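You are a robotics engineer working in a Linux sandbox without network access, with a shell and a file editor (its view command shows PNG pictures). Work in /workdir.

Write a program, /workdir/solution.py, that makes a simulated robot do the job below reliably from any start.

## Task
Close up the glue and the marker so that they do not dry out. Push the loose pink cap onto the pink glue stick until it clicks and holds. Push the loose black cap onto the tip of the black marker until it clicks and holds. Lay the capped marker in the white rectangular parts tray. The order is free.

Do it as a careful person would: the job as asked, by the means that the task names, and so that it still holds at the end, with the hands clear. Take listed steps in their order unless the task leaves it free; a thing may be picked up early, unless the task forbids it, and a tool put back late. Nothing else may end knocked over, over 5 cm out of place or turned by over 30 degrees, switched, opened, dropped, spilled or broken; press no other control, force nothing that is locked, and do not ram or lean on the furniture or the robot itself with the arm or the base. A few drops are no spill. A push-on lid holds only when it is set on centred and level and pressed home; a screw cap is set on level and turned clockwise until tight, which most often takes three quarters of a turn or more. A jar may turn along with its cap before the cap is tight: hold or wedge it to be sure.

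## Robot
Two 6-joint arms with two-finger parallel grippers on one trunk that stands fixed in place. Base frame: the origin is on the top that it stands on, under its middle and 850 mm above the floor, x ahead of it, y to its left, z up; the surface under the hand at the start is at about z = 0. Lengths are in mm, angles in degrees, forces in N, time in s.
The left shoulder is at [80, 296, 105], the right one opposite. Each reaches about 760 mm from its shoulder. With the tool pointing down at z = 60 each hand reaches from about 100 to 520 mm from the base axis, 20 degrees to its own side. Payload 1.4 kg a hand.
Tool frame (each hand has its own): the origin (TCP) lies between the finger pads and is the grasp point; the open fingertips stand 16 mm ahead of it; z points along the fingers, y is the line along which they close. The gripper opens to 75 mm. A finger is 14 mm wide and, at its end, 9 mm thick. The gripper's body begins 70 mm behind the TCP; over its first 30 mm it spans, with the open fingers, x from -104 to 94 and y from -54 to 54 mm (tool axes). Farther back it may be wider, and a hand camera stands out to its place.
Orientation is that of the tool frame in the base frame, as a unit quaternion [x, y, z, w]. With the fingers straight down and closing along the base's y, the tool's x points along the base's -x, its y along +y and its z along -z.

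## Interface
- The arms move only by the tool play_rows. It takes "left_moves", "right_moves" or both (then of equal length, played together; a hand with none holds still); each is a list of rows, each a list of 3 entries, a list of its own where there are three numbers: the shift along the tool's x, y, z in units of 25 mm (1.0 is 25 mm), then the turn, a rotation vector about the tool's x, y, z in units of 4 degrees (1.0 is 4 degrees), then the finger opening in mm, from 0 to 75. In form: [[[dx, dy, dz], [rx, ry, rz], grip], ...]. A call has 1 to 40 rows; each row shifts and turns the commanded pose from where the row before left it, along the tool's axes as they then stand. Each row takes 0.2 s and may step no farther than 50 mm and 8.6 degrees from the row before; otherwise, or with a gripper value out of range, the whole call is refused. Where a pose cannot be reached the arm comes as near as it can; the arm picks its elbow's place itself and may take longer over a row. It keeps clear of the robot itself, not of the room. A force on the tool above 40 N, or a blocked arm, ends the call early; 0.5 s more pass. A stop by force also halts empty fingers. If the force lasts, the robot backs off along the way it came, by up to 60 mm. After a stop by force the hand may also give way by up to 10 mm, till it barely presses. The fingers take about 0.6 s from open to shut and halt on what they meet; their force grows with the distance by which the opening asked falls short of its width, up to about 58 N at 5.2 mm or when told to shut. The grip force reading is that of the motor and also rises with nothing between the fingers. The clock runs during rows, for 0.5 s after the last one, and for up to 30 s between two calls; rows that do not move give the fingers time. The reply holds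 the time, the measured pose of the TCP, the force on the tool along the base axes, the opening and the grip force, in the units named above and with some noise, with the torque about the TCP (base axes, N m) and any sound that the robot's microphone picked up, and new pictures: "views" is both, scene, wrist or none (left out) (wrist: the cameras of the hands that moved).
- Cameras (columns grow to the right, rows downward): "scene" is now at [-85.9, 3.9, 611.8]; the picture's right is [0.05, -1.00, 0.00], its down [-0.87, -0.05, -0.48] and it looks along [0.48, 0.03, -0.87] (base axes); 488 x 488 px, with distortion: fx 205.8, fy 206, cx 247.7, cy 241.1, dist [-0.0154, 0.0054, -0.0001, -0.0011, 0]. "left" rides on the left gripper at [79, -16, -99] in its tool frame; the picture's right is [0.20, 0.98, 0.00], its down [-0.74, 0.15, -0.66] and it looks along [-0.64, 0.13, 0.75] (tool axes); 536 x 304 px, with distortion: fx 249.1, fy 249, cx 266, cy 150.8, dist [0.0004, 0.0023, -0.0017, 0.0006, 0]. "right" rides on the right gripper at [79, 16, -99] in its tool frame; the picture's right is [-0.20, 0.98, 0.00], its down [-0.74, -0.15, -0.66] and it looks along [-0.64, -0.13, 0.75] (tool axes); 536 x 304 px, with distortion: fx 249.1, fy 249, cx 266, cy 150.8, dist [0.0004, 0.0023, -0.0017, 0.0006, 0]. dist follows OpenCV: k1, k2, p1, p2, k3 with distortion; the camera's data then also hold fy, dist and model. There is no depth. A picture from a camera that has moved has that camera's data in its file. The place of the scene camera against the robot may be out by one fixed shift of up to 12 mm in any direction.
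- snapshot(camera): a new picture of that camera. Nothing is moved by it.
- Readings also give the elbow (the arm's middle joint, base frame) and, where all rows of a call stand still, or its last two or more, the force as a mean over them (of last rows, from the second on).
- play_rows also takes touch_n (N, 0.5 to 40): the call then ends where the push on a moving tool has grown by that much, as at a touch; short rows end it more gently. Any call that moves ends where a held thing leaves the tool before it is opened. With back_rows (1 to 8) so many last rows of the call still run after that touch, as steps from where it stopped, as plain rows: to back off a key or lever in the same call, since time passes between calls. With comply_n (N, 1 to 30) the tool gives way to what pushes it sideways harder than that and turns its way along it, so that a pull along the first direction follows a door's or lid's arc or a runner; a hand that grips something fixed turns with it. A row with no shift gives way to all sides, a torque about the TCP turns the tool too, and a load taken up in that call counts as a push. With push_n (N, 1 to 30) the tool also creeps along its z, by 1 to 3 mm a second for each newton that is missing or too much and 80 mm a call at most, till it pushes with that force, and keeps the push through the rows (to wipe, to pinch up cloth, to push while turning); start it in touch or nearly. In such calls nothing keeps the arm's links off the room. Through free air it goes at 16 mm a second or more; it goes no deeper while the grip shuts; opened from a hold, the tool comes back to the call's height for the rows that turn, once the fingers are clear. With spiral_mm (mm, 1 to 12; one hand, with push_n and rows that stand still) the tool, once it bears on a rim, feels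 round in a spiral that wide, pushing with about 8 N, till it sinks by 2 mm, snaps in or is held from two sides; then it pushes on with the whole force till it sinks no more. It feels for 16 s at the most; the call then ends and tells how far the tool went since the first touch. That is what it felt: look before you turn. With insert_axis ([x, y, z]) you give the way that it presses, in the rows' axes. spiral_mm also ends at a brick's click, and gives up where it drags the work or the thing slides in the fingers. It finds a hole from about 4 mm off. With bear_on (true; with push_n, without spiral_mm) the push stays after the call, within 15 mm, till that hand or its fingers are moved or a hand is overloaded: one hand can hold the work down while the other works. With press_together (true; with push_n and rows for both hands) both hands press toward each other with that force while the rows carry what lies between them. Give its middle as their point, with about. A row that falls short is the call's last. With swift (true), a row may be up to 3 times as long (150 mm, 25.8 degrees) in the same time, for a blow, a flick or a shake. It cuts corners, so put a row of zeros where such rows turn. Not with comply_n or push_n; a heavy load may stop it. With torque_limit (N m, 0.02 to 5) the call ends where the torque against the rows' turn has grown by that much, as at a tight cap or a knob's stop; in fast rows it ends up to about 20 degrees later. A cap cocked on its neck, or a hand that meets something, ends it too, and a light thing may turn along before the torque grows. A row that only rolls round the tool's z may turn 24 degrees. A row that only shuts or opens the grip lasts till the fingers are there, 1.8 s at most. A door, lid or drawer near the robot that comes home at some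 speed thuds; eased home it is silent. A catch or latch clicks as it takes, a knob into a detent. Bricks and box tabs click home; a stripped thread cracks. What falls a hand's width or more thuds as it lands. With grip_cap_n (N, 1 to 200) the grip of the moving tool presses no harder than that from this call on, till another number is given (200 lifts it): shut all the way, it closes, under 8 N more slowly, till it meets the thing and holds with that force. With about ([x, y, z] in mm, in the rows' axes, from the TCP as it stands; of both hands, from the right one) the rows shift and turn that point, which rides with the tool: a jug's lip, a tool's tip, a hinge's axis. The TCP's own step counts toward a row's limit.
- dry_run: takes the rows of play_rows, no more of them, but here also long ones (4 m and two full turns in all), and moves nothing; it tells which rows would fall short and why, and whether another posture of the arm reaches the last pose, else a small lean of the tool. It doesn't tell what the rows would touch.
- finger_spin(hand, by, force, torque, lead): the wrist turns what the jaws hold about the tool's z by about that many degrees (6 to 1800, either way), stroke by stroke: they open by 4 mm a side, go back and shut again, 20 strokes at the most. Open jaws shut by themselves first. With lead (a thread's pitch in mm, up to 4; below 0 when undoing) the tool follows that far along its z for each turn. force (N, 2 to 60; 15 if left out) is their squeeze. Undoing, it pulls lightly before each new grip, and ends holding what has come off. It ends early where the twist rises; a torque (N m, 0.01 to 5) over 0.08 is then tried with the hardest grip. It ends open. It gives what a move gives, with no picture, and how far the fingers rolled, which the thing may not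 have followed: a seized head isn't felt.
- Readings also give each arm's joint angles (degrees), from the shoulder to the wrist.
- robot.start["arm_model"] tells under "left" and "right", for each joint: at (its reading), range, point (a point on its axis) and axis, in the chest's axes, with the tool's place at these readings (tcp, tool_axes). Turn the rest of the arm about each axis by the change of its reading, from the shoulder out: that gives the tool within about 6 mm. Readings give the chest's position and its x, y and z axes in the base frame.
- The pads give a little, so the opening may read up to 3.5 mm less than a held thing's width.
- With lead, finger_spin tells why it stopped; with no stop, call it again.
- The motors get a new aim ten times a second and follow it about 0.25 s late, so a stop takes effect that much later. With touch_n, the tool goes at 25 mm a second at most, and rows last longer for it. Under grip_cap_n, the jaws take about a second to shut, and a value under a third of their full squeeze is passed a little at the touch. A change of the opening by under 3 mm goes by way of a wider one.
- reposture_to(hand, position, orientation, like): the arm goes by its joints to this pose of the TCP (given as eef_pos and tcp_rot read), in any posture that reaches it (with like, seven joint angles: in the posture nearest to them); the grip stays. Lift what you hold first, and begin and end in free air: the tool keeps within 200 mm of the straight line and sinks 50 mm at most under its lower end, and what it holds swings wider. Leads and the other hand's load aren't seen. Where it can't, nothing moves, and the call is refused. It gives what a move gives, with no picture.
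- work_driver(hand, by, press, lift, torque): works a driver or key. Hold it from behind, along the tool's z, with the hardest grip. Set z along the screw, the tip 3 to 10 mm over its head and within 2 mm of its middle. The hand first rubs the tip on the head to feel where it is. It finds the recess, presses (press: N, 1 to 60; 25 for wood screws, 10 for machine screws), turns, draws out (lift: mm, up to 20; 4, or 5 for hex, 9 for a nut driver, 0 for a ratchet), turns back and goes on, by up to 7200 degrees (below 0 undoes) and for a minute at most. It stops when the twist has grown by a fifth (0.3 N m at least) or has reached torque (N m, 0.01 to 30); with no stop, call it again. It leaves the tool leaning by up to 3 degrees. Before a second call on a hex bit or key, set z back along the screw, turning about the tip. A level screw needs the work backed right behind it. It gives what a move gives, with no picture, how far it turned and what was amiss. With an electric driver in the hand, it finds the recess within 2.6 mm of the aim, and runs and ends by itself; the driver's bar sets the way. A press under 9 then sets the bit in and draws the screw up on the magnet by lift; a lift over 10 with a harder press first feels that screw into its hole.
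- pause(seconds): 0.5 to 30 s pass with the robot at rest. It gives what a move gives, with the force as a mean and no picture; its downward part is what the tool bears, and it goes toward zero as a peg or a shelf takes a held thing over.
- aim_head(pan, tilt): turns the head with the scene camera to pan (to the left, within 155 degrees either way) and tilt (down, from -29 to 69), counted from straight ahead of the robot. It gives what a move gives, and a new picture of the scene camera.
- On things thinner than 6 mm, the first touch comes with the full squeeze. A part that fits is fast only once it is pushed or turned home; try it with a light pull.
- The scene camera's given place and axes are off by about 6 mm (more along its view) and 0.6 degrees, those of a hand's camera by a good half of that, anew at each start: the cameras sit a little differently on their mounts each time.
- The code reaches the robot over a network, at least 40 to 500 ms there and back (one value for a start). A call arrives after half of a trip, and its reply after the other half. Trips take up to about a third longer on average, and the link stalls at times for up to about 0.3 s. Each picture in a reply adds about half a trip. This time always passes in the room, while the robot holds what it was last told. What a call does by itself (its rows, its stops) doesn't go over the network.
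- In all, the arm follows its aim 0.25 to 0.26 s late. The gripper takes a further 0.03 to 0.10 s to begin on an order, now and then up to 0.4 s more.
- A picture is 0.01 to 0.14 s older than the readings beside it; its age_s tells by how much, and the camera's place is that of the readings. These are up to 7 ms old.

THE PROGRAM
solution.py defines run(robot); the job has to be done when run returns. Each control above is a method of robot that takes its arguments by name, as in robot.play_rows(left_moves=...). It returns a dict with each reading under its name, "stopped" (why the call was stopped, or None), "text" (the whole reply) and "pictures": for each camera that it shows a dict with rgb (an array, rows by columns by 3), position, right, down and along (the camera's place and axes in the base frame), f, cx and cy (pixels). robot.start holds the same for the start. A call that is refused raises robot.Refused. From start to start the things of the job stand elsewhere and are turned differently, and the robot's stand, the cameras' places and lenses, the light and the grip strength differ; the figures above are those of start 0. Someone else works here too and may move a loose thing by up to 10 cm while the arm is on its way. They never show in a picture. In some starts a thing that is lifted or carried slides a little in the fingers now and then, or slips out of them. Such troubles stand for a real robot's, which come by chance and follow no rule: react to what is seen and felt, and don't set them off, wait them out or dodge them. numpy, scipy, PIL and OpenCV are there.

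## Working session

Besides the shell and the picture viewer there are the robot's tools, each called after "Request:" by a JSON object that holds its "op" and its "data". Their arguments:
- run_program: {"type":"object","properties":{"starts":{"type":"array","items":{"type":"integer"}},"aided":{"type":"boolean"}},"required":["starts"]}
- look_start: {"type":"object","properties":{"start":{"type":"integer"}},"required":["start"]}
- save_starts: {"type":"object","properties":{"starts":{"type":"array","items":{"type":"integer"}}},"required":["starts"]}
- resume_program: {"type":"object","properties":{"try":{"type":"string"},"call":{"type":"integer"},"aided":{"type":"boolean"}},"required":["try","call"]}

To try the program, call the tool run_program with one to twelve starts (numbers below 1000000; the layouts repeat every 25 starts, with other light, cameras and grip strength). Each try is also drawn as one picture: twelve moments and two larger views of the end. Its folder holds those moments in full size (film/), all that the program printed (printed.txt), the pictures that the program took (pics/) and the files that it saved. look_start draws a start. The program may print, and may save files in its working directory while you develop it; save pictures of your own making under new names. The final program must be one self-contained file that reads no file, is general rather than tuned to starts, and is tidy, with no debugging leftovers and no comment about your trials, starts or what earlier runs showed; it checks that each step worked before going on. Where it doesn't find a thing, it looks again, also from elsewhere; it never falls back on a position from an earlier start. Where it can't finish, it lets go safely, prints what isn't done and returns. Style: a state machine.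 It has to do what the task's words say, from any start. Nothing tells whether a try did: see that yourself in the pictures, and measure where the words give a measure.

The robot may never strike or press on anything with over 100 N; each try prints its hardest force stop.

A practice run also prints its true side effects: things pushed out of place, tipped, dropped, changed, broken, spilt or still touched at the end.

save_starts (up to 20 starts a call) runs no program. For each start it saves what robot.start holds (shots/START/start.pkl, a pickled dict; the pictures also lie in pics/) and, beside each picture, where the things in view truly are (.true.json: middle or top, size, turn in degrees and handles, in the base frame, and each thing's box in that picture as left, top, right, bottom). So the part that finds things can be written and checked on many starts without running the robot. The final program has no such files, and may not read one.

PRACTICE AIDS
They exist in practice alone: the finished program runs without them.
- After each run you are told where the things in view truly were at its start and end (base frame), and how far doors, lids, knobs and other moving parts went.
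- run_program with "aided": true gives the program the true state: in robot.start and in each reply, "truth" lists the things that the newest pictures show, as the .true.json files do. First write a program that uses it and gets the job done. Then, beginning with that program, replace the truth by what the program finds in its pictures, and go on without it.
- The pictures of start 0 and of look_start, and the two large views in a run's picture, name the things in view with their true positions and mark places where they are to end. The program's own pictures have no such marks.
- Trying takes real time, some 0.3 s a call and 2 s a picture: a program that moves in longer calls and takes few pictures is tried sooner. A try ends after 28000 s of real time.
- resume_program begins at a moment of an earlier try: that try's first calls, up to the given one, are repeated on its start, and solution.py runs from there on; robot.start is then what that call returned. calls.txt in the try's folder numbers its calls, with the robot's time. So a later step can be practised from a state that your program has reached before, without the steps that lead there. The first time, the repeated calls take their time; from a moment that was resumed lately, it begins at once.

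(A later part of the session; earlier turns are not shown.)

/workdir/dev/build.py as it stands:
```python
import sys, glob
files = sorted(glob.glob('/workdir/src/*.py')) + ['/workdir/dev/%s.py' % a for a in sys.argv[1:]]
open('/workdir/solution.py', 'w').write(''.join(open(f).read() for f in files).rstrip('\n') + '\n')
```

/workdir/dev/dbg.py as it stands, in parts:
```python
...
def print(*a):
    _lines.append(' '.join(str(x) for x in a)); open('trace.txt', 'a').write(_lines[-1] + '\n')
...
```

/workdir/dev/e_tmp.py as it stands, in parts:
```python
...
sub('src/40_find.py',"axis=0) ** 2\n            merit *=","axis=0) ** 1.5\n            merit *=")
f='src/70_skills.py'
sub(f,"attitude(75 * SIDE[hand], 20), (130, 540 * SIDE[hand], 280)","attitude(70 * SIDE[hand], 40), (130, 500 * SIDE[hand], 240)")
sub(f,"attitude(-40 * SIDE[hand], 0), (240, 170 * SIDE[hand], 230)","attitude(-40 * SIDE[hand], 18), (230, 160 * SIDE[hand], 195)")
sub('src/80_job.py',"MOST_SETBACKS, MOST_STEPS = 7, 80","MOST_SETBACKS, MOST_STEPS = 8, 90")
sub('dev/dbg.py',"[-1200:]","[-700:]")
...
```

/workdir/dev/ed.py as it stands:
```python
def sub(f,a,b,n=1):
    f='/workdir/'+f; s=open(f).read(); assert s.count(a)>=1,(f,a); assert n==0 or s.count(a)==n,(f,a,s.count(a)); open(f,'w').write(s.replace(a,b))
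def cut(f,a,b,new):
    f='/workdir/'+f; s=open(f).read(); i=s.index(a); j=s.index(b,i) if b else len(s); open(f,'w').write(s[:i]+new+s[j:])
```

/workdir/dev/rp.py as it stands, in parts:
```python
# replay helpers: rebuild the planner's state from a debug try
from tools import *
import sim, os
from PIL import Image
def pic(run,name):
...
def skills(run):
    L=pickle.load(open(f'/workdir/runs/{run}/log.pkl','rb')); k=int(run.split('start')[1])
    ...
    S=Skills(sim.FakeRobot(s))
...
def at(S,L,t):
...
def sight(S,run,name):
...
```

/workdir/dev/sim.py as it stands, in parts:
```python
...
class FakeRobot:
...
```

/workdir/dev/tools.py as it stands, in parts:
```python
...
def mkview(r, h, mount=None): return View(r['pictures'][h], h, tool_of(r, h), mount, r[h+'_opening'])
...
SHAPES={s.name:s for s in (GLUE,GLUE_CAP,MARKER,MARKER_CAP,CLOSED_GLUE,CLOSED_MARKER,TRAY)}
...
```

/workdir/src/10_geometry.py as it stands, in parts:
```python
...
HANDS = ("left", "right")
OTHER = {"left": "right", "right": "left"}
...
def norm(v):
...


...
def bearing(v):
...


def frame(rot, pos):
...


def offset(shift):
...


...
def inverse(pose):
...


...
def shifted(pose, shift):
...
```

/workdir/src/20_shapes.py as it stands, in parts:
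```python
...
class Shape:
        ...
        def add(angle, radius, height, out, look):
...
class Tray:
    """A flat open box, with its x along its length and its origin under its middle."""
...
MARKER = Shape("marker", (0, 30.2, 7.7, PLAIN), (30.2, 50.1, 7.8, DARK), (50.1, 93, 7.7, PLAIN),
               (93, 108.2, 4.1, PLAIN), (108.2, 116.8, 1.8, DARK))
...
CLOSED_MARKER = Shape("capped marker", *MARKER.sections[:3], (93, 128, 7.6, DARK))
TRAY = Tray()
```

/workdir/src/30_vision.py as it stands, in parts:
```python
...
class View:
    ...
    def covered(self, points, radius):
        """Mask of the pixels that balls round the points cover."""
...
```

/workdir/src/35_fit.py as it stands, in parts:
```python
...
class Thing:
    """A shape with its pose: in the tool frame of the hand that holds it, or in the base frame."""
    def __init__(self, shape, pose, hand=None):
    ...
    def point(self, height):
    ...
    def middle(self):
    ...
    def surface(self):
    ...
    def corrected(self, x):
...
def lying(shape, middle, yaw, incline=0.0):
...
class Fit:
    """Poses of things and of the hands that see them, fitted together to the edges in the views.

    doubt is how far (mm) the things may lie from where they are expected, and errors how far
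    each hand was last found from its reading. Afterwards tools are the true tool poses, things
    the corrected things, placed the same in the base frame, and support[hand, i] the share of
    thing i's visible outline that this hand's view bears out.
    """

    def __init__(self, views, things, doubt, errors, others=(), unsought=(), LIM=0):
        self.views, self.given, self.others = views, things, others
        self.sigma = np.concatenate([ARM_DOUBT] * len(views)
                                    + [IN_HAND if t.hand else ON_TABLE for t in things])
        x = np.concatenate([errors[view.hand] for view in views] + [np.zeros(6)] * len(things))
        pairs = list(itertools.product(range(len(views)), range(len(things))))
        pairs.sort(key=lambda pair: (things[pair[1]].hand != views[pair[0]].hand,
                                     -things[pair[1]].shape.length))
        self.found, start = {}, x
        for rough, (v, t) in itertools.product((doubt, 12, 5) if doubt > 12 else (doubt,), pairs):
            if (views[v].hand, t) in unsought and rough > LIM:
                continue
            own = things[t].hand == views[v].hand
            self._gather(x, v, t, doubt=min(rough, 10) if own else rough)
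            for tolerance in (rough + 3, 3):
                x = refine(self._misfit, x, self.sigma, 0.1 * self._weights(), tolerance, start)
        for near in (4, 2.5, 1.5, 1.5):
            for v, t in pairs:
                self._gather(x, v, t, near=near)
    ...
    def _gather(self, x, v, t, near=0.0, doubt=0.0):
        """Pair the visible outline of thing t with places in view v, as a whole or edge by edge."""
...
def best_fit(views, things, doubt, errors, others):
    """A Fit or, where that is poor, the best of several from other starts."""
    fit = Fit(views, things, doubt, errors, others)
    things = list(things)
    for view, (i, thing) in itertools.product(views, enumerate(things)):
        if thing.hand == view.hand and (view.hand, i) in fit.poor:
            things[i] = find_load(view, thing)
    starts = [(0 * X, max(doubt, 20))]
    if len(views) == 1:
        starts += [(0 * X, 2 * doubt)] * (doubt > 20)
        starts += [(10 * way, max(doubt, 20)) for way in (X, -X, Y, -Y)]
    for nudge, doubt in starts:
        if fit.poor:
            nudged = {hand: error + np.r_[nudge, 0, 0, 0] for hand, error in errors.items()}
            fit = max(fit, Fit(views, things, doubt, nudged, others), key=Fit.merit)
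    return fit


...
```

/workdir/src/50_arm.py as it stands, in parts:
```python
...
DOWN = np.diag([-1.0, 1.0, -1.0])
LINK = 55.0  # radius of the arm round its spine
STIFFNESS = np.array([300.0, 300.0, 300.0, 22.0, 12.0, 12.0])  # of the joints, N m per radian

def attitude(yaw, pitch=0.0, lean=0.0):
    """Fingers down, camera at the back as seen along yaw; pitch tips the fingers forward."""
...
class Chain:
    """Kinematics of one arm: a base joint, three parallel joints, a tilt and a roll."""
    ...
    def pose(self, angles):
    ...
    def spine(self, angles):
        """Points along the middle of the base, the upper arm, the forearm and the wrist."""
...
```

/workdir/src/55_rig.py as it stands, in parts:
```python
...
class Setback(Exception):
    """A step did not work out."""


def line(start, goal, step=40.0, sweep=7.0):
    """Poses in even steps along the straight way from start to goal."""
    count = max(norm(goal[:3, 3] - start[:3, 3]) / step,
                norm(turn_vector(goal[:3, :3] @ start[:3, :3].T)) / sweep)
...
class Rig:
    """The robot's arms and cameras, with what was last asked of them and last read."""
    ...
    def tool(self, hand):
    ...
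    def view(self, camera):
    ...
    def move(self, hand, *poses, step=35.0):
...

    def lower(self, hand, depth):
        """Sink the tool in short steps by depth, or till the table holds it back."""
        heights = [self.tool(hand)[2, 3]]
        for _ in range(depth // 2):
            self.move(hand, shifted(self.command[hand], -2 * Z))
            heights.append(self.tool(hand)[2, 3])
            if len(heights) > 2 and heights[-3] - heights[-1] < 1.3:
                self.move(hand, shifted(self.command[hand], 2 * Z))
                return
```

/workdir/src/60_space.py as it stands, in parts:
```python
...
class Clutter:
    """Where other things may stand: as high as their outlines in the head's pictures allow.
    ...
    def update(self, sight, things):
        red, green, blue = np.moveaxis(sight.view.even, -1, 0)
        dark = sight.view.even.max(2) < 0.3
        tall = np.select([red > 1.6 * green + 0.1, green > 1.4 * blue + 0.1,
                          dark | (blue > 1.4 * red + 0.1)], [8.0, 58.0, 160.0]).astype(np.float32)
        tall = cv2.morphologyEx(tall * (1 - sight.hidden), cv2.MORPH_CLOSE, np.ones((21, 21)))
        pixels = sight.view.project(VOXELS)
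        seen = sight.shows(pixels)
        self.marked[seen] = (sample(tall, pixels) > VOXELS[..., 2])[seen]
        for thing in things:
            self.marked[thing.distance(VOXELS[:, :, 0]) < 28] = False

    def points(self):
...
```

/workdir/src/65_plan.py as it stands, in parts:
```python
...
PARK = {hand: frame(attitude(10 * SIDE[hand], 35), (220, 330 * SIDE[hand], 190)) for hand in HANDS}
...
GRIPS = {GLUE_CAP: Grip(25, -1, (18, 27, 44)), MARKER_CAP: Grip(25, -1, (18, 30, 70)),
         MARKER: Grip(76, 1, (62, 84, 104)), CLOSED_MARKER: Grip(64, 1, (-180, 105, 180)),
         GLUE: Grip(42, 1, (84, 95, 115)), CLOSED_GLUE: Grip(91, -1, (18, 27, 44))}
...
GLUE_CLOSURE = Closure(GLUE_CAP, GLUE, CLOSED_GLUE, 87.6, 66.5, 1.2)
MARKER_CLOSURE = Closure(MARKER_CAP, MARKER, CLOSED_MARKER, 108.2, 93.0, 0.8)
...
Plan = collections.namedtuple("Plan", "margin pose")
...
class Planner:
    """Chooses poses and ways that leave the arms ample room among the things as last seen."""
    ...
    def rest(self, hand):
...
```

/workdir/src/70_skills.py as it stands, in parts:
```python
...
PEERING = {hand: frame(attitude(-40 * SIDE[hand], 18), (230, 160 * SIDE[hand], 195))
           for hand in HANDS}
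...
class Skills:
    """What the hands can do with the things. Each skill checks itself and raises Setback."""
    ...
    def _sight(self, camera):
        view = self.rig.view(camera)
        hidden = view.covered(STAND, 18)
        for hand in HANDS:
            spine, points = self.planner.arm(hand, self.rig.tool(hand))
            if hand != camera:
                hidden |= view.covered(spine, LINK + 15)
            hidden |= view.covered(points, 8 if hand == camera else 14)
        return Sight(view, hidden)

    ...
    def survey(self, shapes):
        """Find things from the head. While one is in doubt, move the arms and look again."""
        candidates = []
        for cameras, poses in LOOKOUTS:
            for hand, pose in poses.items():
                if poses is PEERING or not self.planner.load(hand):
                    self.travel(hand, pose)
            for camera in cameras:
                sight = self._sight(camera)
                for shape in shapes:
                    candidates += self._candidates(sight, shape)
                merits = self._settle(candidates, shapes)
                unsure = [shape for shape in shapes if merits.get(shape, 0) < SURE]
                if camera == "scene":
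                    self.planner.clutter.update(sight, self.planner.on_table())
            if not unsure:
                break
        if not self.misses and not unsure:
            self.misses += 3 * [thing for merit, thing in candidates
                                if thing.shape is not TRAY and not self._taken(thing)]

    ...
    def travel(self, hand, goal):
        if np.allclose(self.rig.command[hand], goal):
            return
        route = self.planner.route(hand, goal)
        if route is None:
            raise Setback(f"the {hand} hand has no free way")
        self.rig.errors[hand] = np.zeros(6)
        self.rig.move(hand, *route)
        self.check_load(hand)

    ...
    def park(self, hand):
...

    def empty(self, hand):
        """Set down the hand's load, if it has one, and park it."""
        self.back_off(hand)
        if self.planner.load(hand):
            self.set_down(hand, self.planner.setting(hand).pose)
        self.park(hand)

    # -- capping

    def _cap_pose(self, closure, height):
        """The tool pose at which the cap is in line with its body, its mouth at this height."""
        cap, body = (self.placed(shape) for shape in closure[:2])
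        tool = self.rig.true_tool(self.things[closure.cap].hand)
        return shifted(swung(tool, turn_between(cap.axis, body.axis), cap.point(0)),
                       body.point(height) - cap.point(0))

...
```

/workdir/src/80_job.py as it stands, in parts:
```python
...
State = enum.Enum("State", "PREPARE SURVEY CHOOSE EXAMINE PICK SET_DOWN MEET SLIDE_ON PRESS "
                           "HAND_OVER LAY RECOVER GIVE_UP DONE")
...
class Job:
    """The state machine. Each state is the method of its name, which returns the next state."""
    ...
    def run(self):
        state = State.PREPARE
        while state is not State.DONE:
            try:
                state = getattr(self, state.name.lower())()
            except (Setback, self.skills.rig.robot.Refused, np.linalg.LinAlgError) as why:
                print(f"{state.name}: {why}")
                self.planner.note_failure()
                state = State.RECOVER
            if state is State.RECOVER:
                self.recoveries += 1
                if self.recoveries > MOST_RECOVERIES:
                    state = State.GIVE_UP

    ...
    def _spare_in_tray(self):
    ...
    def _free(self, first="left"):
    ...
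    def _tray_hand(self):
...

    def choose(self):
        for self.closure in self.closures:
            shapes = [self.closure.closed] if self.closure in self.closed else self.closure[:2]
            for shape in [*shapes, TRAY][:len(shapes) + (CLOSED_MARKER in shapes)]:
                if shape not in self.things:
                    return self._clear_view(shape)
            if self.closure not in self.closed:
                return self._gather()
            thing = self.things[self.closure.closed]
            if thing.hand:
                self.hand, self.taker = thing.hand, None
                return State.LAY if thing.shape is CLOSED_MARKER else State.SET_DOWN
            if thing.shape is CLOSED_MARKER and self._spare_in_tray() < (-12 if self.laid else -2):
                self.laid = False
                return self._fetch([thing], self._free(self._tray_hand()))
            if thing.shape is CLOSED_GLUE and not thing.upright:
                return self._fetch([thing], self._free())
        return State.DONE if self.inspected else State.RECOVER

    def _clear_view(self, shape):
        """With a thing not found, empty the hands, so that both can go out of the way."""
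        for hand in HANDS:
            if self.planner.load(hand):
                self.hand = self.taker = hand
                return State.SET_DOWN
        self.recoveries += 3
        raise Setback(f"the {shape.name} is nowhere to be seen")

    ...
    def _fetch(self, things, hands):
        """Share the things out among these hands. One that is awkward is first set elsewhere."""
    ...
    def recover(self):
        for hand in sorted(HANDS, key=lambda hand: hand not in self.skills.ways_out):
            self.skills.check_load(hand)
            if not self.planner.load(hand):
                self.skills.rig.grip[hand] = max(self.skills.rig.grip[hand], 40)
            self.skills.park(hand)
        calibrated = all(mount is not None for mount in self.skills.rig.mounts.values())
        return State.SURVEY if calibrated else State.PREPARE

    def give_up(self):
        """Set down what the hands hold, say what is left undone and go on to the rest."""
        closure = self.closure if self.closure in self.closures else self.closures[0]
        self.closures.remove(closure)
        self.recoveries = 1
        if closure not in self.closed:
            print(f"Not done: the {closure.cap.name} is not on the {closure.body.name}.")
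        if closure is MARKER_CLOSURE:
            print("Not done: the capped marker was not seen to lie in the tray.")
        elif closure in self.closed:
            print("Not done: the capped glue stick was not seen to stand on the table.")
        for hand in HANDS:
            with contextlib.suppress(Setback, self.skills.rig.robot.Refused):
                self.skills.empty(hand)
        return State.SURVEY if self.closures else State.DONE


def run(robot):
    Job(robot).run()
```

```bash
cd /workdir/dev; cat > /tmp/e.py <<'E'
from ed import *
f='src/35_fit.py'
sub(f,"others=(), unsought=(), LIM=0):","others=(), late=None):")
sub(f,"if (views[v].hand, t) in unsought and rough > LIM:","if rough > 12 and (views[v].hand, t) == late:")
cut(f,"    doubt is how far (mm) the things may lie",'    """\n\n    def __init__(self, views',
"""    doubt is how far (mm) the things may lie from where they are expected, and errors how far
    each hand was last found from its reading. late is a pair of hand and index of a thing: that
    camera seeks that thing only near where the rest puts it. Afterwards tools are the true tool
    poses, things the corrected things, placed the same in the base frame, and support[hand, i]
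    the share of thing i's visible outline that this hand's view bears out.
""")
cut(f,"    starts = [(0 * X, max(doubt, 20))]","    return fit\n",
"""    wide = max(doubt, 20)
    starts = [(0 * X, wide, pair) for pair in sorted(fit.poor, reverse=True) if len(views) > 1]
    starts += [(0 * X, wide, None)]
    if len(views) == 1:
        starts += [(0 * X, 2 * doubt, None)] * (doubt > 20)
        starts += [(10 * way, wide, None) for way in (X, -X, Y, -Y)]
    for nudge, doubt, late in starts:
        if fit.poor:
            nudged = {hand: error + np.r_[nudge, 0, 0, 0] for hand, error in errors.items()}
            fit = max(fit, Fit(views, things, doubt, nudged, others, late), key=Fit.merit)
""")
f='src/55_rig.py'
sub(f,'''    """A step did not work out."""
''','''    """A step did not work out."""


class Blocked(Setback):
    """A hand has no free way to where it is wanted, and has not moved."""
''')
cut(f,"    def lower(self, hand, depth):","",'''    def lower(self, hand, depth):
        """Sink the tool in short steps by depth, or till the table holds it back or bears it."""
        heights, forces = [self.tool(hand)[2, 3]], [self.reply[hand + "_wrist_force"][2]]
        for _ in range(depth // 2):
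            self.move(hand, shifted(self.command[hand], -2 * Z))
            heights.append(self.tool(hand)[2, 3])
            forces.append(self.reply[hand + "_wrist_force"][2])
            held_back = len(heights) > 2 and heights[-3] - heights[-1] < 1.3
            if held_back or forces[-1] > min(forces) + 12:
                self.move(hand, shifted(self.command[hand], 2 * Z))
                return


''')
f='src/70_skills.py'
sub(f,"hidden |= view.covered(spine, LINK + 15)","hidden |= view.covered(spine, LINK + 15) | view.covered(spine[5:7], ELBOW)")
sub(f,'raise Setback(f"the {hand} hand has no free way")','raise Blocked(f"the {hand} hand has no free way")')
sub(f,"""                if poses is PEERING or not self.planner.load(hand):
                    self.travel(hand, pose)
""","""                if poses is PEERING or not self.planner.load(hand):
                    with contextlib.suppress(Blocked):
                        self.travel(hand, pose)
""")
cut(f,"    def empty(self, hand):","    # -- capping","")
sub('src/50_arm.py',"LINK = 55.0  # radius of the arm round its spine\n","LINK, ELBOW = 55.0, 100.0  # radius of the arm round its spine, and of its elbow's housing\n")
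f='src/80_job.py'
cut(f,"    def choose(self):","    def _clear_view",'''    def _finished(self, closure):
        thing = self.things.get(closure.closed)
        if not thing or thing.hand:
            return False
        if closure is GLUE_CLOSURE:
            return thing.upright
        return TRAY in self.things and self._spare_in_tray() > (-12 if self.laid else -2)

    def choose(self):
        """Take the next step on the first unfinished closure, with nothing else in the hands."""
        closure = self.closure = next(itertools.filterfalse(self._finished, self.closures), None)
        for hand in HANDS:
            load = self.planner.load(hand)
            if load and not (closure and load.shape in closure[:3]):
                self.hand, self.taker = hand, None
                return State.SET_DOWN
        if not closure:
            return State.DONE if self.inspected else State.RECOVER
        shapes = [closure.closed] if closure in self.closed else closure[:2]
        for shape in [*shapes, TRAY] if CLOSED_MARKER in shapes else shapes:
            if shape not in self.things:
                return self._clear_view(shape)
        if closure not in self.closed:
            return self._gather()
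        thing = self.things[closure.closed]
        if thing.hand:
            self.hand, self.taker = thing.hand, None
            return State.LAY if closure is MARKER_CLOSURE else State.SET_DOWN
        if closure is GLUE_CLOSURE:
            return self._fetch([thing], self._free())
        self.laid = False
        return self._fetch([thing], self._free(self._tray_hand()))

''')
sub(f,"""            self.skills.park(hand)
        calibrated""","""            with contextlib.suppress(Blocked):
                self.skills.park(hand)
        calibrated""")
cut(f,"    def give_up(self):","\n\ndef run(robot)",'''    def give_up(self):
        """Say what is left undone, and go on: to set down what the hands hold, and to the rest."""
        if not self.closures:
            print("Not done: the hands could not be emptied and parked.")
            return State.DONE
        closure = self.closure if self.closure in self.closures else self.closures[0]
        self.closures.remove(closure)
        self.recoveries = 0
        if closure not in self.closed:
            print(f"Not done: the {closure.cap.name} is not on the {closure.body.name}.")
        if closure is MARKER_CLOSURE:
            print("Not done: the capped marker was not seen to lie in the tray.")
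        elif closure in self.closed:
            print("Not done: the capped glue stick was not seen to stand on the table.")
        return State.RECOVER
''')
E
PYTHONPATH=.:$PYTHONPATH python /tmp/e.py; cat ../src/40_find.py | head -130; sed -n 1,135p ../src/20_shapes.py | grep -n "^[A-Z_]* =\|^class\|def "
cat > t74.py <<'E'
# spurious clutter from each head picture of past tries
from rp import *
import re, multiprocessing
def job(run):
    L=pickle.load(open(f'/workdir/runs/{run}/log.pkl','rb'))
    S=Skills(sim.FakeRobot(pickle.load(open('/workdir/shots/0/start.pkl','rb'))))
    pics=sorted(os.path.basename(p)[:-4] for p in glob.glob(f'/workdir/runs/{run}/pics/*.png') if '/000_' not in p)
    ts=[float(l.split()[1]) for l in open(f'/workdir/runs/{run}/calls.txt') if 'snapshot' in l]
    if len(ts)!=len(pics): return [f'{run} {len(ts)} {len(pics)}']
    out=[]
    for t,name in zip(ts,pics):
        if 'scene' not in name: continue
        at(S,L,t+.06); s=sight(S,run,name); C=Clutter(); C.update(s,[])
        P=C.points(); P=P[(P[:,0]<370)&(P[:,1]>-130)&(P[:,2]>50)]
        if len(P): out.append(f'{run} {name} n{len(P)} {P.mean(0).round()} top {P[:,2].max()} L{S.rig.tool("left")[:3,3].round()} R{S.rig.tool("right")[:3,3].round()}')
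    return out+[sum('scene' in n for n in pics)]
if __name__=='__main__':
    runs=[r.split('/')[-2] for r in sorted(glob.glob('/workdir/runs/03[016]*/log.pkl')+glob.glob('/workdir/runs/02[89]*/log.pkl'))]
    n=0
    with multiprocessing.Pool(2) as P:
        for o in P.imap(job,runs):
            for l in o:
                if isinstance(l,int): n+=l
                else: print(l)
    print(n,'pictures')
E
OMP_NUM_THREADS=1 timeout 570 python t74.py | cut -c1-170
```

```text
# ---------------------------------------------------------------- finding things on the table

CELL = 3.0
GROUND = np.stack(np.meshgrid(np.arange(-60, 700, CELL), np.arange(-480, 540, CELL), [8.0],
                              indexing="ij"), -1)[:, :, 0]
COLOUR = {PLAIN: (1.0,) * 3, GREY: (0.62,) * 3, DARK: (0.2,) * 3, PINK: (1.22, 0.47, 0.6)}


def unlike(seen, expected):
    """From 0 to 1, how much two colours differ; both are relative to the table's."""
    red, green, blue = np.moveaxis(seen - expected, -1, 0)
    return np.minimum(np.sqrt(((red + green + blue) / 1.2) ** 2 + ((red - green) / 0.7) ** 2
                              + ((blue - green) / 0.28) ** 2), 1.0)


class Sight:
    """A picture of the table, searched for things. hidden marks the pixels that show the robot."""

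    def __init__(self, view, hidden):
        self.view, self.eye, self.hidden = view, view.pose[:3, 3], hidden.astype(np.float32)
        pixels = view.project(GROUND)
        self.open = self.shows(pixels)
        plan = sample(view.even, pixels)
        table = self.open & (plan.mean(2) > 0.6) & (np.ptp(plan, axis=2) < 0.2)
        weight = table[..., None].astype(np.float32)
        self.level = ((cv2.blur(plan * weight, (61, 61)) + 0.02)
                      / (cv2.blur(weight, (61, 61))[..., None] + 0.02))
        self.plan = plan / self.level

    def shows(self, pixels):
        return self.view.inside(pixels) & (sample(self.hidden, pixels) < 0.5)

    def find(self, shape):
        """Likely poses of a shape as (merit, thing), the best first; a merit of 1 is perfect."""
        if shape is TRAY:
            return self._find_tray()
        start, end, _, look = max((s for s in shape.sections if s[3] != PLAIN),
                                  key=lambda s: (s[3] == PINK, s[1] - s[0]))
        key = (start + end) / 2
        found = []
        for cell in self._blobs(look):
            for upright in (True, False):
                height = key if upright else shape.radius
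                ray = GROUND[cell] - self.eye
                place = self.eye + ray * (height - self.eye[2]) / ray[2]
                best = np.zeros(3)
                for shifts, yaws in (((-4, 0, 4), range(0, 360, 8)), (range(-4, 5, 2), (-3, 0, 3))):
                    yaws = [0] if upright else yaws
                    trials = best + list(itertools.product(shifts, shifts, yaws))
                    axes = np.tile(Z, (len(trials), 1)) if upright else heading(trials[:, 2])
                    feet = place + trials * (1, 1, 0) - key * axes
                    merit = self._merit(shape, feet, axes, self.level[cell])
                    i = merit.argmax()
                    best = trials[i]
                found.append((merit[i], Thing(shape, axis_frame(axes[i], feet[i]))))
        return sorted(found, key=lambda entry: -entry[0])

    def _blobs(self, look):
        """Cells at the middle of small dark or pink patches."""
        red, green, blue = np.moveaxis(self.plan, -1, 0)
        if look == PINK:
            mark = np.minimum(red - green, 4 * (blue - green)).clip(0, 1)
        else:
            mark = (1 - self.plan.max(2)).clip(0, 1)
        near = cv2.GaussianBlur(mark, (0, 0), 1.8)
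        far = cv2.GaussianBlur(mark, (0, 0), 7)
        peak = (near - far) * self.open * (far < 0.4)
        cells = np.argwhere((peak >= cv2.dilate(peak, np.ones((5, 5)))) & (peak > 0.1))
        return sorted(map(tuple, cells), key=lambda cell: far[cell] - peak[cell])[:30]

    def _merit(self, shape, feet, axes, level):
        """How well the colours on and round the shape fit, for each foot and axis."""
        ray = unit(self.eye - feet - shape.length / 2 * axes)
        front = unit(across(ray, axes))
        side = np.cross(axes, front)
        on, expected, leeway, weights, beside = [], [], [], [], []
        for start, end, radius, look in shape.sections:
            count = int((end - start) / 8) + 1
            angles = (-45, 0, 45) if radius > 5 else (0,)
            if radius > 8.5 and look != PINK:  # it stands out from the table by its shaded flanks
                angles = (-60, -30, 0, 30, 60)
            for height in start + (np.arange(count) + 0.5) * (end - start) / count:
                centre = feet + height * axes
                beside += [centre + sign * (radius + 6) * side for sign in (1, -1)]
                for angle in np.radians(angles):
                    normal = front * np.cos(angle) + side * np.sin(angle)
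                    shade = np.interp(normal[:, 2], (-1, 0, 0.6, 1), (0.3, 0.65, 0.8, 1.1))
                    on.append(centre + radius * normal)
                    expected.append(times(shade, np.array(COLOUR[look])))
                    leeway.append(1.4 if look == PINK else 1.0)
                    weights.append(count ** -0.5)
        onward, facing = unit(across(axes, ray)), np.abs(dot(axes, ray))
        for height, sign, section in ((0, -1, 0), (shape.length, 1, -1)):
            reach = sign * (6 + facing * shape.sections[section][2])
            beyond = feet + height * axes + times(reach, onward)
            beside += [beyond - 4 * side, beyond + 4 * side]
        on, beside = (sample(self.view.even, self.view.project(p)) / level for p in (on, beside))
        expected, leeway, weights = np.array(expected), np.array(leeway)[:, None], np.array(weights)
        expected = times((on.sum(-1) / expected.sum(-1)).clip(1 / leeway, leeway), expected)
        gain = weights @ (unlike(on, 1.0) - unlike(on, expected))
        return gain / (weights @ unlike(expected, 1.0)) - (unlike(beside, 0.97) ** 2).mean(0)

    def _find_tray(self):
        """The tray shows as a thin dark rectangle round a light floor."""
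        grey = self.plan.mean(2)
        lines = cv2.morphologyEx(grey, cv2.MORPH_BLACKHAT, np.ones((5, 5))).clip(0, 0.12) / 0.12
        lines *= self.open
        floor = np.interp(grey, (0.8, 1.0), (0, 1)) * (np.ptp(self.plan, axis=2) < 0.2)
        cells = (np.indices((67, 67, 1)).transpose(1, 2, 3, 0)[:, :, 0] - (33, 33, 0)) * CELL
        rim, found = (Tray.OUTER + Tray.INNER) / 2, []
        for yaw in range(0, 180, 3):
            local = (cells @ about(Z, yaw))[..., :2]
            walls = [np.exp(-0.5 * ((sign * local[..., way] - rim[way]) / 2.5) ** 2)
                     * (np.abs(local[..., 1 - way]) < rim[1 - way])
                     for way in (0, 1) for sign in (1, -1)]
            inside = 1.0 * (np.abs(local) < rim - 8).all(-1)
            merit = np.mean([np.sqrt(cv2.filter2D(lines, -1, wall / wall.sum()).clip(0))
                             for wall in walls], axis=0) ** 1.5
            merit *= cv2.filter2D(floor, -1, inside / inside.sum())
            cell = np.unravel_index(merit.argmax(), merit.shape)
            found.append((merit[cell], Thing(TRAY, frame(about(Z, yaw), GROUND[cell] * (1, 1, 0)))))
        return sorted(found, key=lambda entry: -entry[0])


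7:class Shape:
13:    def __init__(self, name, *sections):
20:    def outline(self, eye, spacing=2.0):
25:        def add(angle, radius, height, out, look):
54:    def hides(self, eye, points, grow=0.0):
70:    def distance(self, points):
79:    def surface(self):
87:class Tray:
93:    def outline(self, eye):
106:    def hides(self, _eye, points, _grow=0.0):
109:    def distance(self, points):
113:    def surface(self):
117:    def spare(cls, thing):
124:GLUE = Shape("glue stick", (0, 13.4, 12.7, GREY), (13.4, 64.8, 12.5, PLAIN),
126:GLUE_CAP = Shape("pink cap", (0, 37, 12.35, PINK))
127:CLOSED_GLUE = Shape("capped glue stick", GLUE.sections[0], (13.4, 66.5, 12.5, PLAIN),
129:MARKER = Shape("marker", (0, 30.2, 7.7, PLAIN), (30.2, 50.1, 7.8, DARK), (50.1, 93, 7.7, PLAIN),
131:MARKER_CAP = Shape("black cap", (0, 35, 7.6, DARK))
132:CLOSED_MARKER = Shape("capped marker", *MARKER.sections[:3], (93, 128, 7.6, DARK))
133:TRAY = Tray()
028_start39 009_scene n7 [294. 141.  61.] top 74.0 L[218. 332. 189.] R[ 219. -330.  190.]
028_start40 009_scene n1 [316. 192.  54.] top 54.0 L[218. 329. 190.] R[ 220. -332.  190.]
028_start41 009_scene n7 [291. 230.  60.] top 74.0 L[219. 330. 190.] R[ 219. -330.  189.]
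028_start47 029_scene n1 [364. 304.  54.] top 54.0 L[220. 329. 190.] R[ 218. -330.  190.]
028_start50 009_scene n6 [297. 184.  61.] top 74.0 L[219. 330. 190.] R[ 220. -331.  190.]
028_start50 018_scene n8 [289. 182.  59.] top 74.0 L[218. 330. 190.] R[ 220. -331.  190.]
029_start66 009_scene n1 [324. 240.  54.] top 54.0 L[219. 330. 190.] R[ 219. -331.  190.]
029_start69 009_scene n2 [304. 184.  54.] top 54.0 L[219. 331. 190.] R[ 220. -331.  190.]
029_start78 112_scene n2 [236. -68.  54.] top 54.0 L[222. 330. 191.] R[ 222. -330.  191.]
029_start78 113_scene n2 [236. -68.  54.] top 54.0 L[222. 330. 191.] R[ 222. -330.  191.]
029_start78 117_scene n2 [236. -68.  54.] top 54.0 L[132. 500. 239.] R[ 133. -500.  240.]
029_start78 121_scene n40 [248. -68.  71.] top 104.0 L[231. 160. 195.] R[ 230. -161.  195.]
029_start78 133_scene n2 [236. -68.  54.] top 54.0 L[220. 330. 190.] R[ 222. -328.  189.]
029_start78 134_scene n45 [251. -67.  70.] top 114.0 L[220. 330. 190.] R[ 222. -328.  189.]
029_start78 138_scene n3 [236. -72.  54.] top 54.0 L[130. 498. 239.] R[ 132. -497.  238.]
029_start78 142_scene n2 [236. -68.  54.] top 54.0 L[231. 159. 195.] R[ 234. -158.  194.]
030_start52 195_scene n1 [252. 160.  54.] top 54.0 L[220. 328. 189.] R[ 222. -330.  189.]
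030_start52 239_scene n1 [260. 160.  54.] top 54.0 L[222. 327. 190.] R[ 222. -329.  190.]
030_start52 451_scene n1 [268. 160.  54.] top 54.0 L[219. 327. 190.] R[ 221. -328.  192.]
030_start52 487_scene n1 [260. 160.  54.] top 54.0 L[220. 328. 189.] R[ 221. -327.  189.]
030_start53 009_scene n1 [300. 136.  54.] top 54.0 L[218. 330. 190.] R[ 219. -331.  190.]
030_start54 009_scene n5 [297. 187.  60.] top 74.0 L[219. 331. 191.] R[ 218. -331.  190.]
030_start56 009_scene n9 [289. 187.  63.] top 84.0 L[218. 330. 190.] R[ 219. -330.  189.]
030_start59 009_scene n7 [294. 229.  61.] top 74.0 L[220. 330. 190.] R[ 218. -331.  190.]
031_start59 009_scene n7 [294. 229.  61.] top 74.0 L[220. 330. 190.] R[ 218. -330.  190.]
031_start76 009_scene n6 [307. 233.  57.] top 64.0 L[219. 330. 190.] R[ 220. -330.  190.]
031_start80 009_scene n1 [300. 136.  54.] top 54.0 L[220. 331. 190.] R[ 218. -331.  190.]
031_start86 009_scene n3 [300. 128.  64.] top 74.0 L[218. 332. 190.] R[ 218. -331.  190.]
031_start86 028_scene n1 [316. 128.  54.] top 54.0 L[220. 332. 190.] R[ 219. -331.  189.]
031_start86 040_scene n1 [316. 128.  54.] top 54.0 L[219. 332. 190.] R[ 219. -331.  189.]
031_start87 009_scene n8 [306. 179.  60.] top 74.0 L[219. 330. 190.] R[ 219. -330.  190.]
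036_start88 009_scene n1 [316. 184.  54.] top 54.0 L[220. 330. 190.] R[ 219. -330.  190.]
036_start91 009_scene n5 [302. 229.  58.] top 64.0 L[218. 330. 189.] R[ 220. -330.  190.]
036_start92 009_scene n3 [303. 184.  57.] top 64.0 L[220. 331. 190.] R[ 219. -332.  190.]
036_start92 019_scene n1 [308. 184.  54.] top 54.0 L[221. 329. 191.] R[ 219. -332.  190.]
036_start93 009_scene n1 [324. 184.  54.] top 54.0 L[219. 331. 189.] R[ 219. -331.  190.]
036_start94 272_scene n1 [356.  48.  54.] top 54.0 L[221. 328. 190.] R[ 195. -137.  170.]
036_start94 322_scene n1 [356.  48.  54.] top 54.0 L[220. 330. 192.] R[ 221. -328.  192.]
036_start99 009_scene n6 [285. 172.  61.] top 74.0 L[219. 330. 190.] R[ 220. -330.  190.]
036_start99 018_scene n33 [267. 164.  74.] top 114.0 L[219. 329. 190.] R[ 219. -330.  190.]
357 pictures
```

```bash
cd /workdir/dev; cat > /tmp/e.py <<'E'
from ed import *
f='src/60_space.py'
sub(f,"""        tall = cv2.morphologyEx(tall * (1""","""        for thing in things:
            tall[sight.view.covered(thing.surface(), 8)] = 0
        tall = cv2.morphologyEx(tall * (1""")
E
PYTHONPATH=.:$PYTHONPATH python /tmp/e.py
cat > fuzz.py <<'E'
# random faults against the real state machine and skills, with stand-ins for seeing, planning and the robot
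import tools; from tools import *
import random, traceback, collections, io, contextlib as cl
G=tools.__dict__
START=pickle.load(open('/workdir/shots/0/start.pkl','rb'))
MOUNT={h:mkview(START,h).mount for h in HANDS}
class Robot:
    class Refused(Exception): pass
    start=START
R=random.Random(); P=[0.]; N=[0]
def chance(k=1): return R.random()<P[0]*k
JOB=[None]
def play(self,paths):
    N[0]+=1
    if N[0]>60000: raise RuntimeError('endless')
    if chance(.02): raise Robot.Refused('refused')
    r=self.reply=dict(self.reply); stop=chance(.05)
    for h,path in paths.items():
        T=path[R.randrange(len(path)) if stop else -1]; self.command[h]=T
        r[h+'_eef_pos']=T[:3,3]; r[h+'_tcp_rot']=Rotation.from_matrix(T[:3,:3]).as_quat()
        if self.grip[h]: r[h+'_opening']=self.grip[h]; self.__dict__.setdefault('shut',{})[h]=False
        elif not self.__dict__.setdefault('shut',{}).get(h):
            self.shut[h]=True; r[h+'_opening']=0 if chance() else 2*JOB[0].shape.radius
        elif chance(.05): r[h+'_opening']=0; stop=True
    if stop: raise Setback('stopped')
Rig.play=play
Rig.view=lambda self,c: c
def ease(self,goals,rows=5):
    self.rig.play({h:[g] for h,g in goals.items()}); self.rig.clicked=not chance(3) and (self.rig.clicked or not chance(5))
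Skills._ease=ease
Chain.braced=lambda self,pose,*a: pose
G['calibrate_mount']=lambda v:(MOUNT[v[0]],1)
class FakeFit:
    def __init__(s,views,things,doubt,errors,others):
        s.things=list(things); s.errors={}
        rig=JOB[0].skills.rig
        for i,t in enumerate(things):
            if t.hand and chance(.3): s.things[i]=t.corrected(np.r_[0,0,0,R.uniform(-40,40)*Y])
        s.placed=[Thing(t.shape,rig.tool(t.hand)@t.pose) if t.hand else t for t in s.things]
        s.ok={(h,i):not chance(.7) for h in views for i in range(len(things))}
    def sees(s,h,i): return s.ok[h,i]
    def hollowness(s,h): return None if chance() else R.uniform(.5,3)
G['best_fit']=FakeFit
def somewhere(shape):
    p=np.array([R.uniform(170,400),R.uniform(-200,250),0])
    if shape is TRAY: return Thing(TRAY,offset((520,100,0)))
    if shape is CLOSED_MARKER and not chance(2): return lying(shape,np.array([520,100,12.]),90.)
    if shape in (MARKER,CLOSED_MARKER) or chance(2): return lying(shape,p+shape.radius*Z,R.uniform(0,360))
    return Thing(shape,offset(p))
G['find_posture']=lambda v,shape,place: somewhere(shape)
Skills._sight=lambda self,c:c
GONE=set()
def cands(self,sight,shape):
    if shape in GONE or chance(2): return []
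    return [(R.uniform(.4,1), self.things[shape] if shape in self.things and not chance(2) else somewhere(shape))]
Skills._candidates=cands
Clutter.update=lambda *a:None
def margin(): return R.uniform(-1,.5) if chance(2) else 1.
def route(self,hand,goal):
    self.goals[hand]=goal
    return None if chance(.5) else [goal]
Planner.route=route
def grasp(self,thing,hand,usable=True):
    st,sense,(lo,best,hi)=GRIPS[thing.shape]
    rot=attitude(0,30) if thing.upright else attitude(bearing(thing.axis)+180*(R.random()<.1),0)
    return Plan(margin(),frame(rot,thing.point(st)))
Planner.grasp=grasp
Planner.viewing=lambda self,h,p,o,r:Plan(margin(),frame(attitude(0,20),p+100*Z))
def setting(self,h,taker=None):
    l=self.load(h); return Plan(margin(),somewhere(l.shape).pose@inverse(l.pose))
Planner.setting=setting
def laying(self,h):
    l=self.load(h); return Plan(margin(),self.things[TRAY].pose@lying(l.shape,12*Z,90.).pose@inverse(l.pose))
Planner.laying=laying
Planner.reaches_stick=lambda self,h: not chance(2)
def meeting(self,c,**k):
    cap,body=self.things[c.cap],self.things[c.body]
    place=lying(body.shape,np.array([300,100,120.]),0.).pose if body.hand else body.pose
    return Plan(margin(),{cap.hand:place@offset((0,0,body.shape.length+44))@inverse(cap.pose),OTHER[cap.hand]:place@inverse(body.pose) if body.hand else PARK[OTHER[cap.hand]]})
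Planner.meeting=meeting
def room(self,c):
    if chance(.2): raise Setback('room')
Skills._check_room=room
G['misgrip']=lambda load: R.uniform(-5,12) if chance(3) else -5
Tray.spare=classmethod(lambda cls,t: 8 if norm(t.middle[:2])<30 else -50)
tally=collections.Counter(); t0=time.time(); seed=int(sys.argv[1])
while time.time()-t0<float(sys.argv[2]):
    seed+=1; R.seed(seed); P[0]=R.choice([0,.02,.05,.1,.2,.3]); N[0]=0
    GONE.clear()
    if R.random()<.15: GONE.add(R.choice(list(SHAPES.values())))
    J=JOB[0]=Job(Robot()); out=io.StringIO()
    try:
        with cl.redirect_stdout(out): J.run()
        held=any(J.planner.load(h) for h in HANDS)
        tally[P[0],'gone' if GONE else '','notdone' if 'Not done' in out.getvalue() else 'done','held' if held else '']+=1
    except Exception as e:
        tb=traceback.extract_tb(e.__traceback__); key=(type(e).__name__,str(e)[:40],tuple(f.name for f in tb[-4:]))
        if not tally[key]: print(seed,key,[f.lineno for f in tb[-4:]],out.getvalue()[-300:])
        tally[key]+=1
for k,v in sorted(tally.items(),key=str): print(k,v)
E
OMP_NUM_THREADS=1 timeout 400 python fuzz.py 0 200 | cut -c1-260
```

```text
(0, '', 'done', '') 41
(0, 'gone', 'notdone', '') 9
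(0.02, '', 'done', '') 34
(0.02, 'gone', 'notdone', '') 8
(0.05, '', 'done', '') 36
(0.05, 'gone', 'notdone', '') 8
(0.1, '', 'done', '') 28
(0.1, '', 'notdone', '') 14
(0.1, 'gone', 'notdone', '') 5
(0.2, '', 'notdone', '') 42
(0.2, 'gone', 'notdone', '') 9
(0.3, '', 'notdone', '') 28
(0.3, 'gone', 'notdone', '') 4
```

```bash
cd /workdir/dev; cat > /tmp/e.py <<'E'
from ed import *
sub('src/80_job.py',"self.skills.rig.robot.Refused, np.linalg.LinAlgError) as why:","self.skills.rig.robot.Refused, ValueError) as why:")
E
(OMP_NUM_THREADS=1 timeout 500 python fuzz.py 10000 400 > /tmp/f1.txt &  OMP_NUM_THREADS=1 timeout 500 python fuzz.py 20000 400 > /tmp/f2.txt; wait); cut -c1-260 /tmp/f1.txt /tmp/f2.txt; PYTHONPATH=.:$PYTHONPATH python /tmp/e.py
```

```text
(0, '', 'done', '') 81
(0, 'gone', 'notdone', '') 15
(0.02, '', 'done', '') 58
(0.02, 'gone', 'notdone', '') 10
(0.05, '', 'done', '') 79
(0.05, '', 'notdone', '') 1
(0.05, 'gone', 'notdone', '') 16
(0.1, '', 'done', '') 35
(0.1, '', 'notdone', '') 35
(0.1, 'gone', 'notdone', '') 10
(0.2, '', 'notdone', '') 72
(0.2, 'gone', 'notdone', '') 11
(0.3, '', 'notdone', '') 73
(0.3, 'gone', 'notdone', '') 7
(0, '', 'done', '') 77
(0, 'gone', 'notdone', '') 20
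(0.02, '', 'done', '') 73
(0.02, 'gone', 'notdone', '') 11
(0.05, '', 'done', '') 73
(0.05, 'gone', 'notdone', '') 11
(0.1, '', 'done', '') 42
(0.1, '', 'notdone', '') 27
(0.1, 'gone', 'notdone', '') 14
(0.2, '', 'notdone', '') 75
(0.2, 'gone', 'notdone', '') 12
(0.3, '', 'notdone', '') 67
(0.3, 'gone', 'notdone', '') 12
```

```bash
cd /workdir/dev; python build.py dbg; python -c "import ast;ast.parse(open('/workdir/solution.py').read())"; awk 'length>100{print FILENAME": "FNR}' ../src/*.py; cp -r ../src ../bak/src_037
```

```text
(no output)
```

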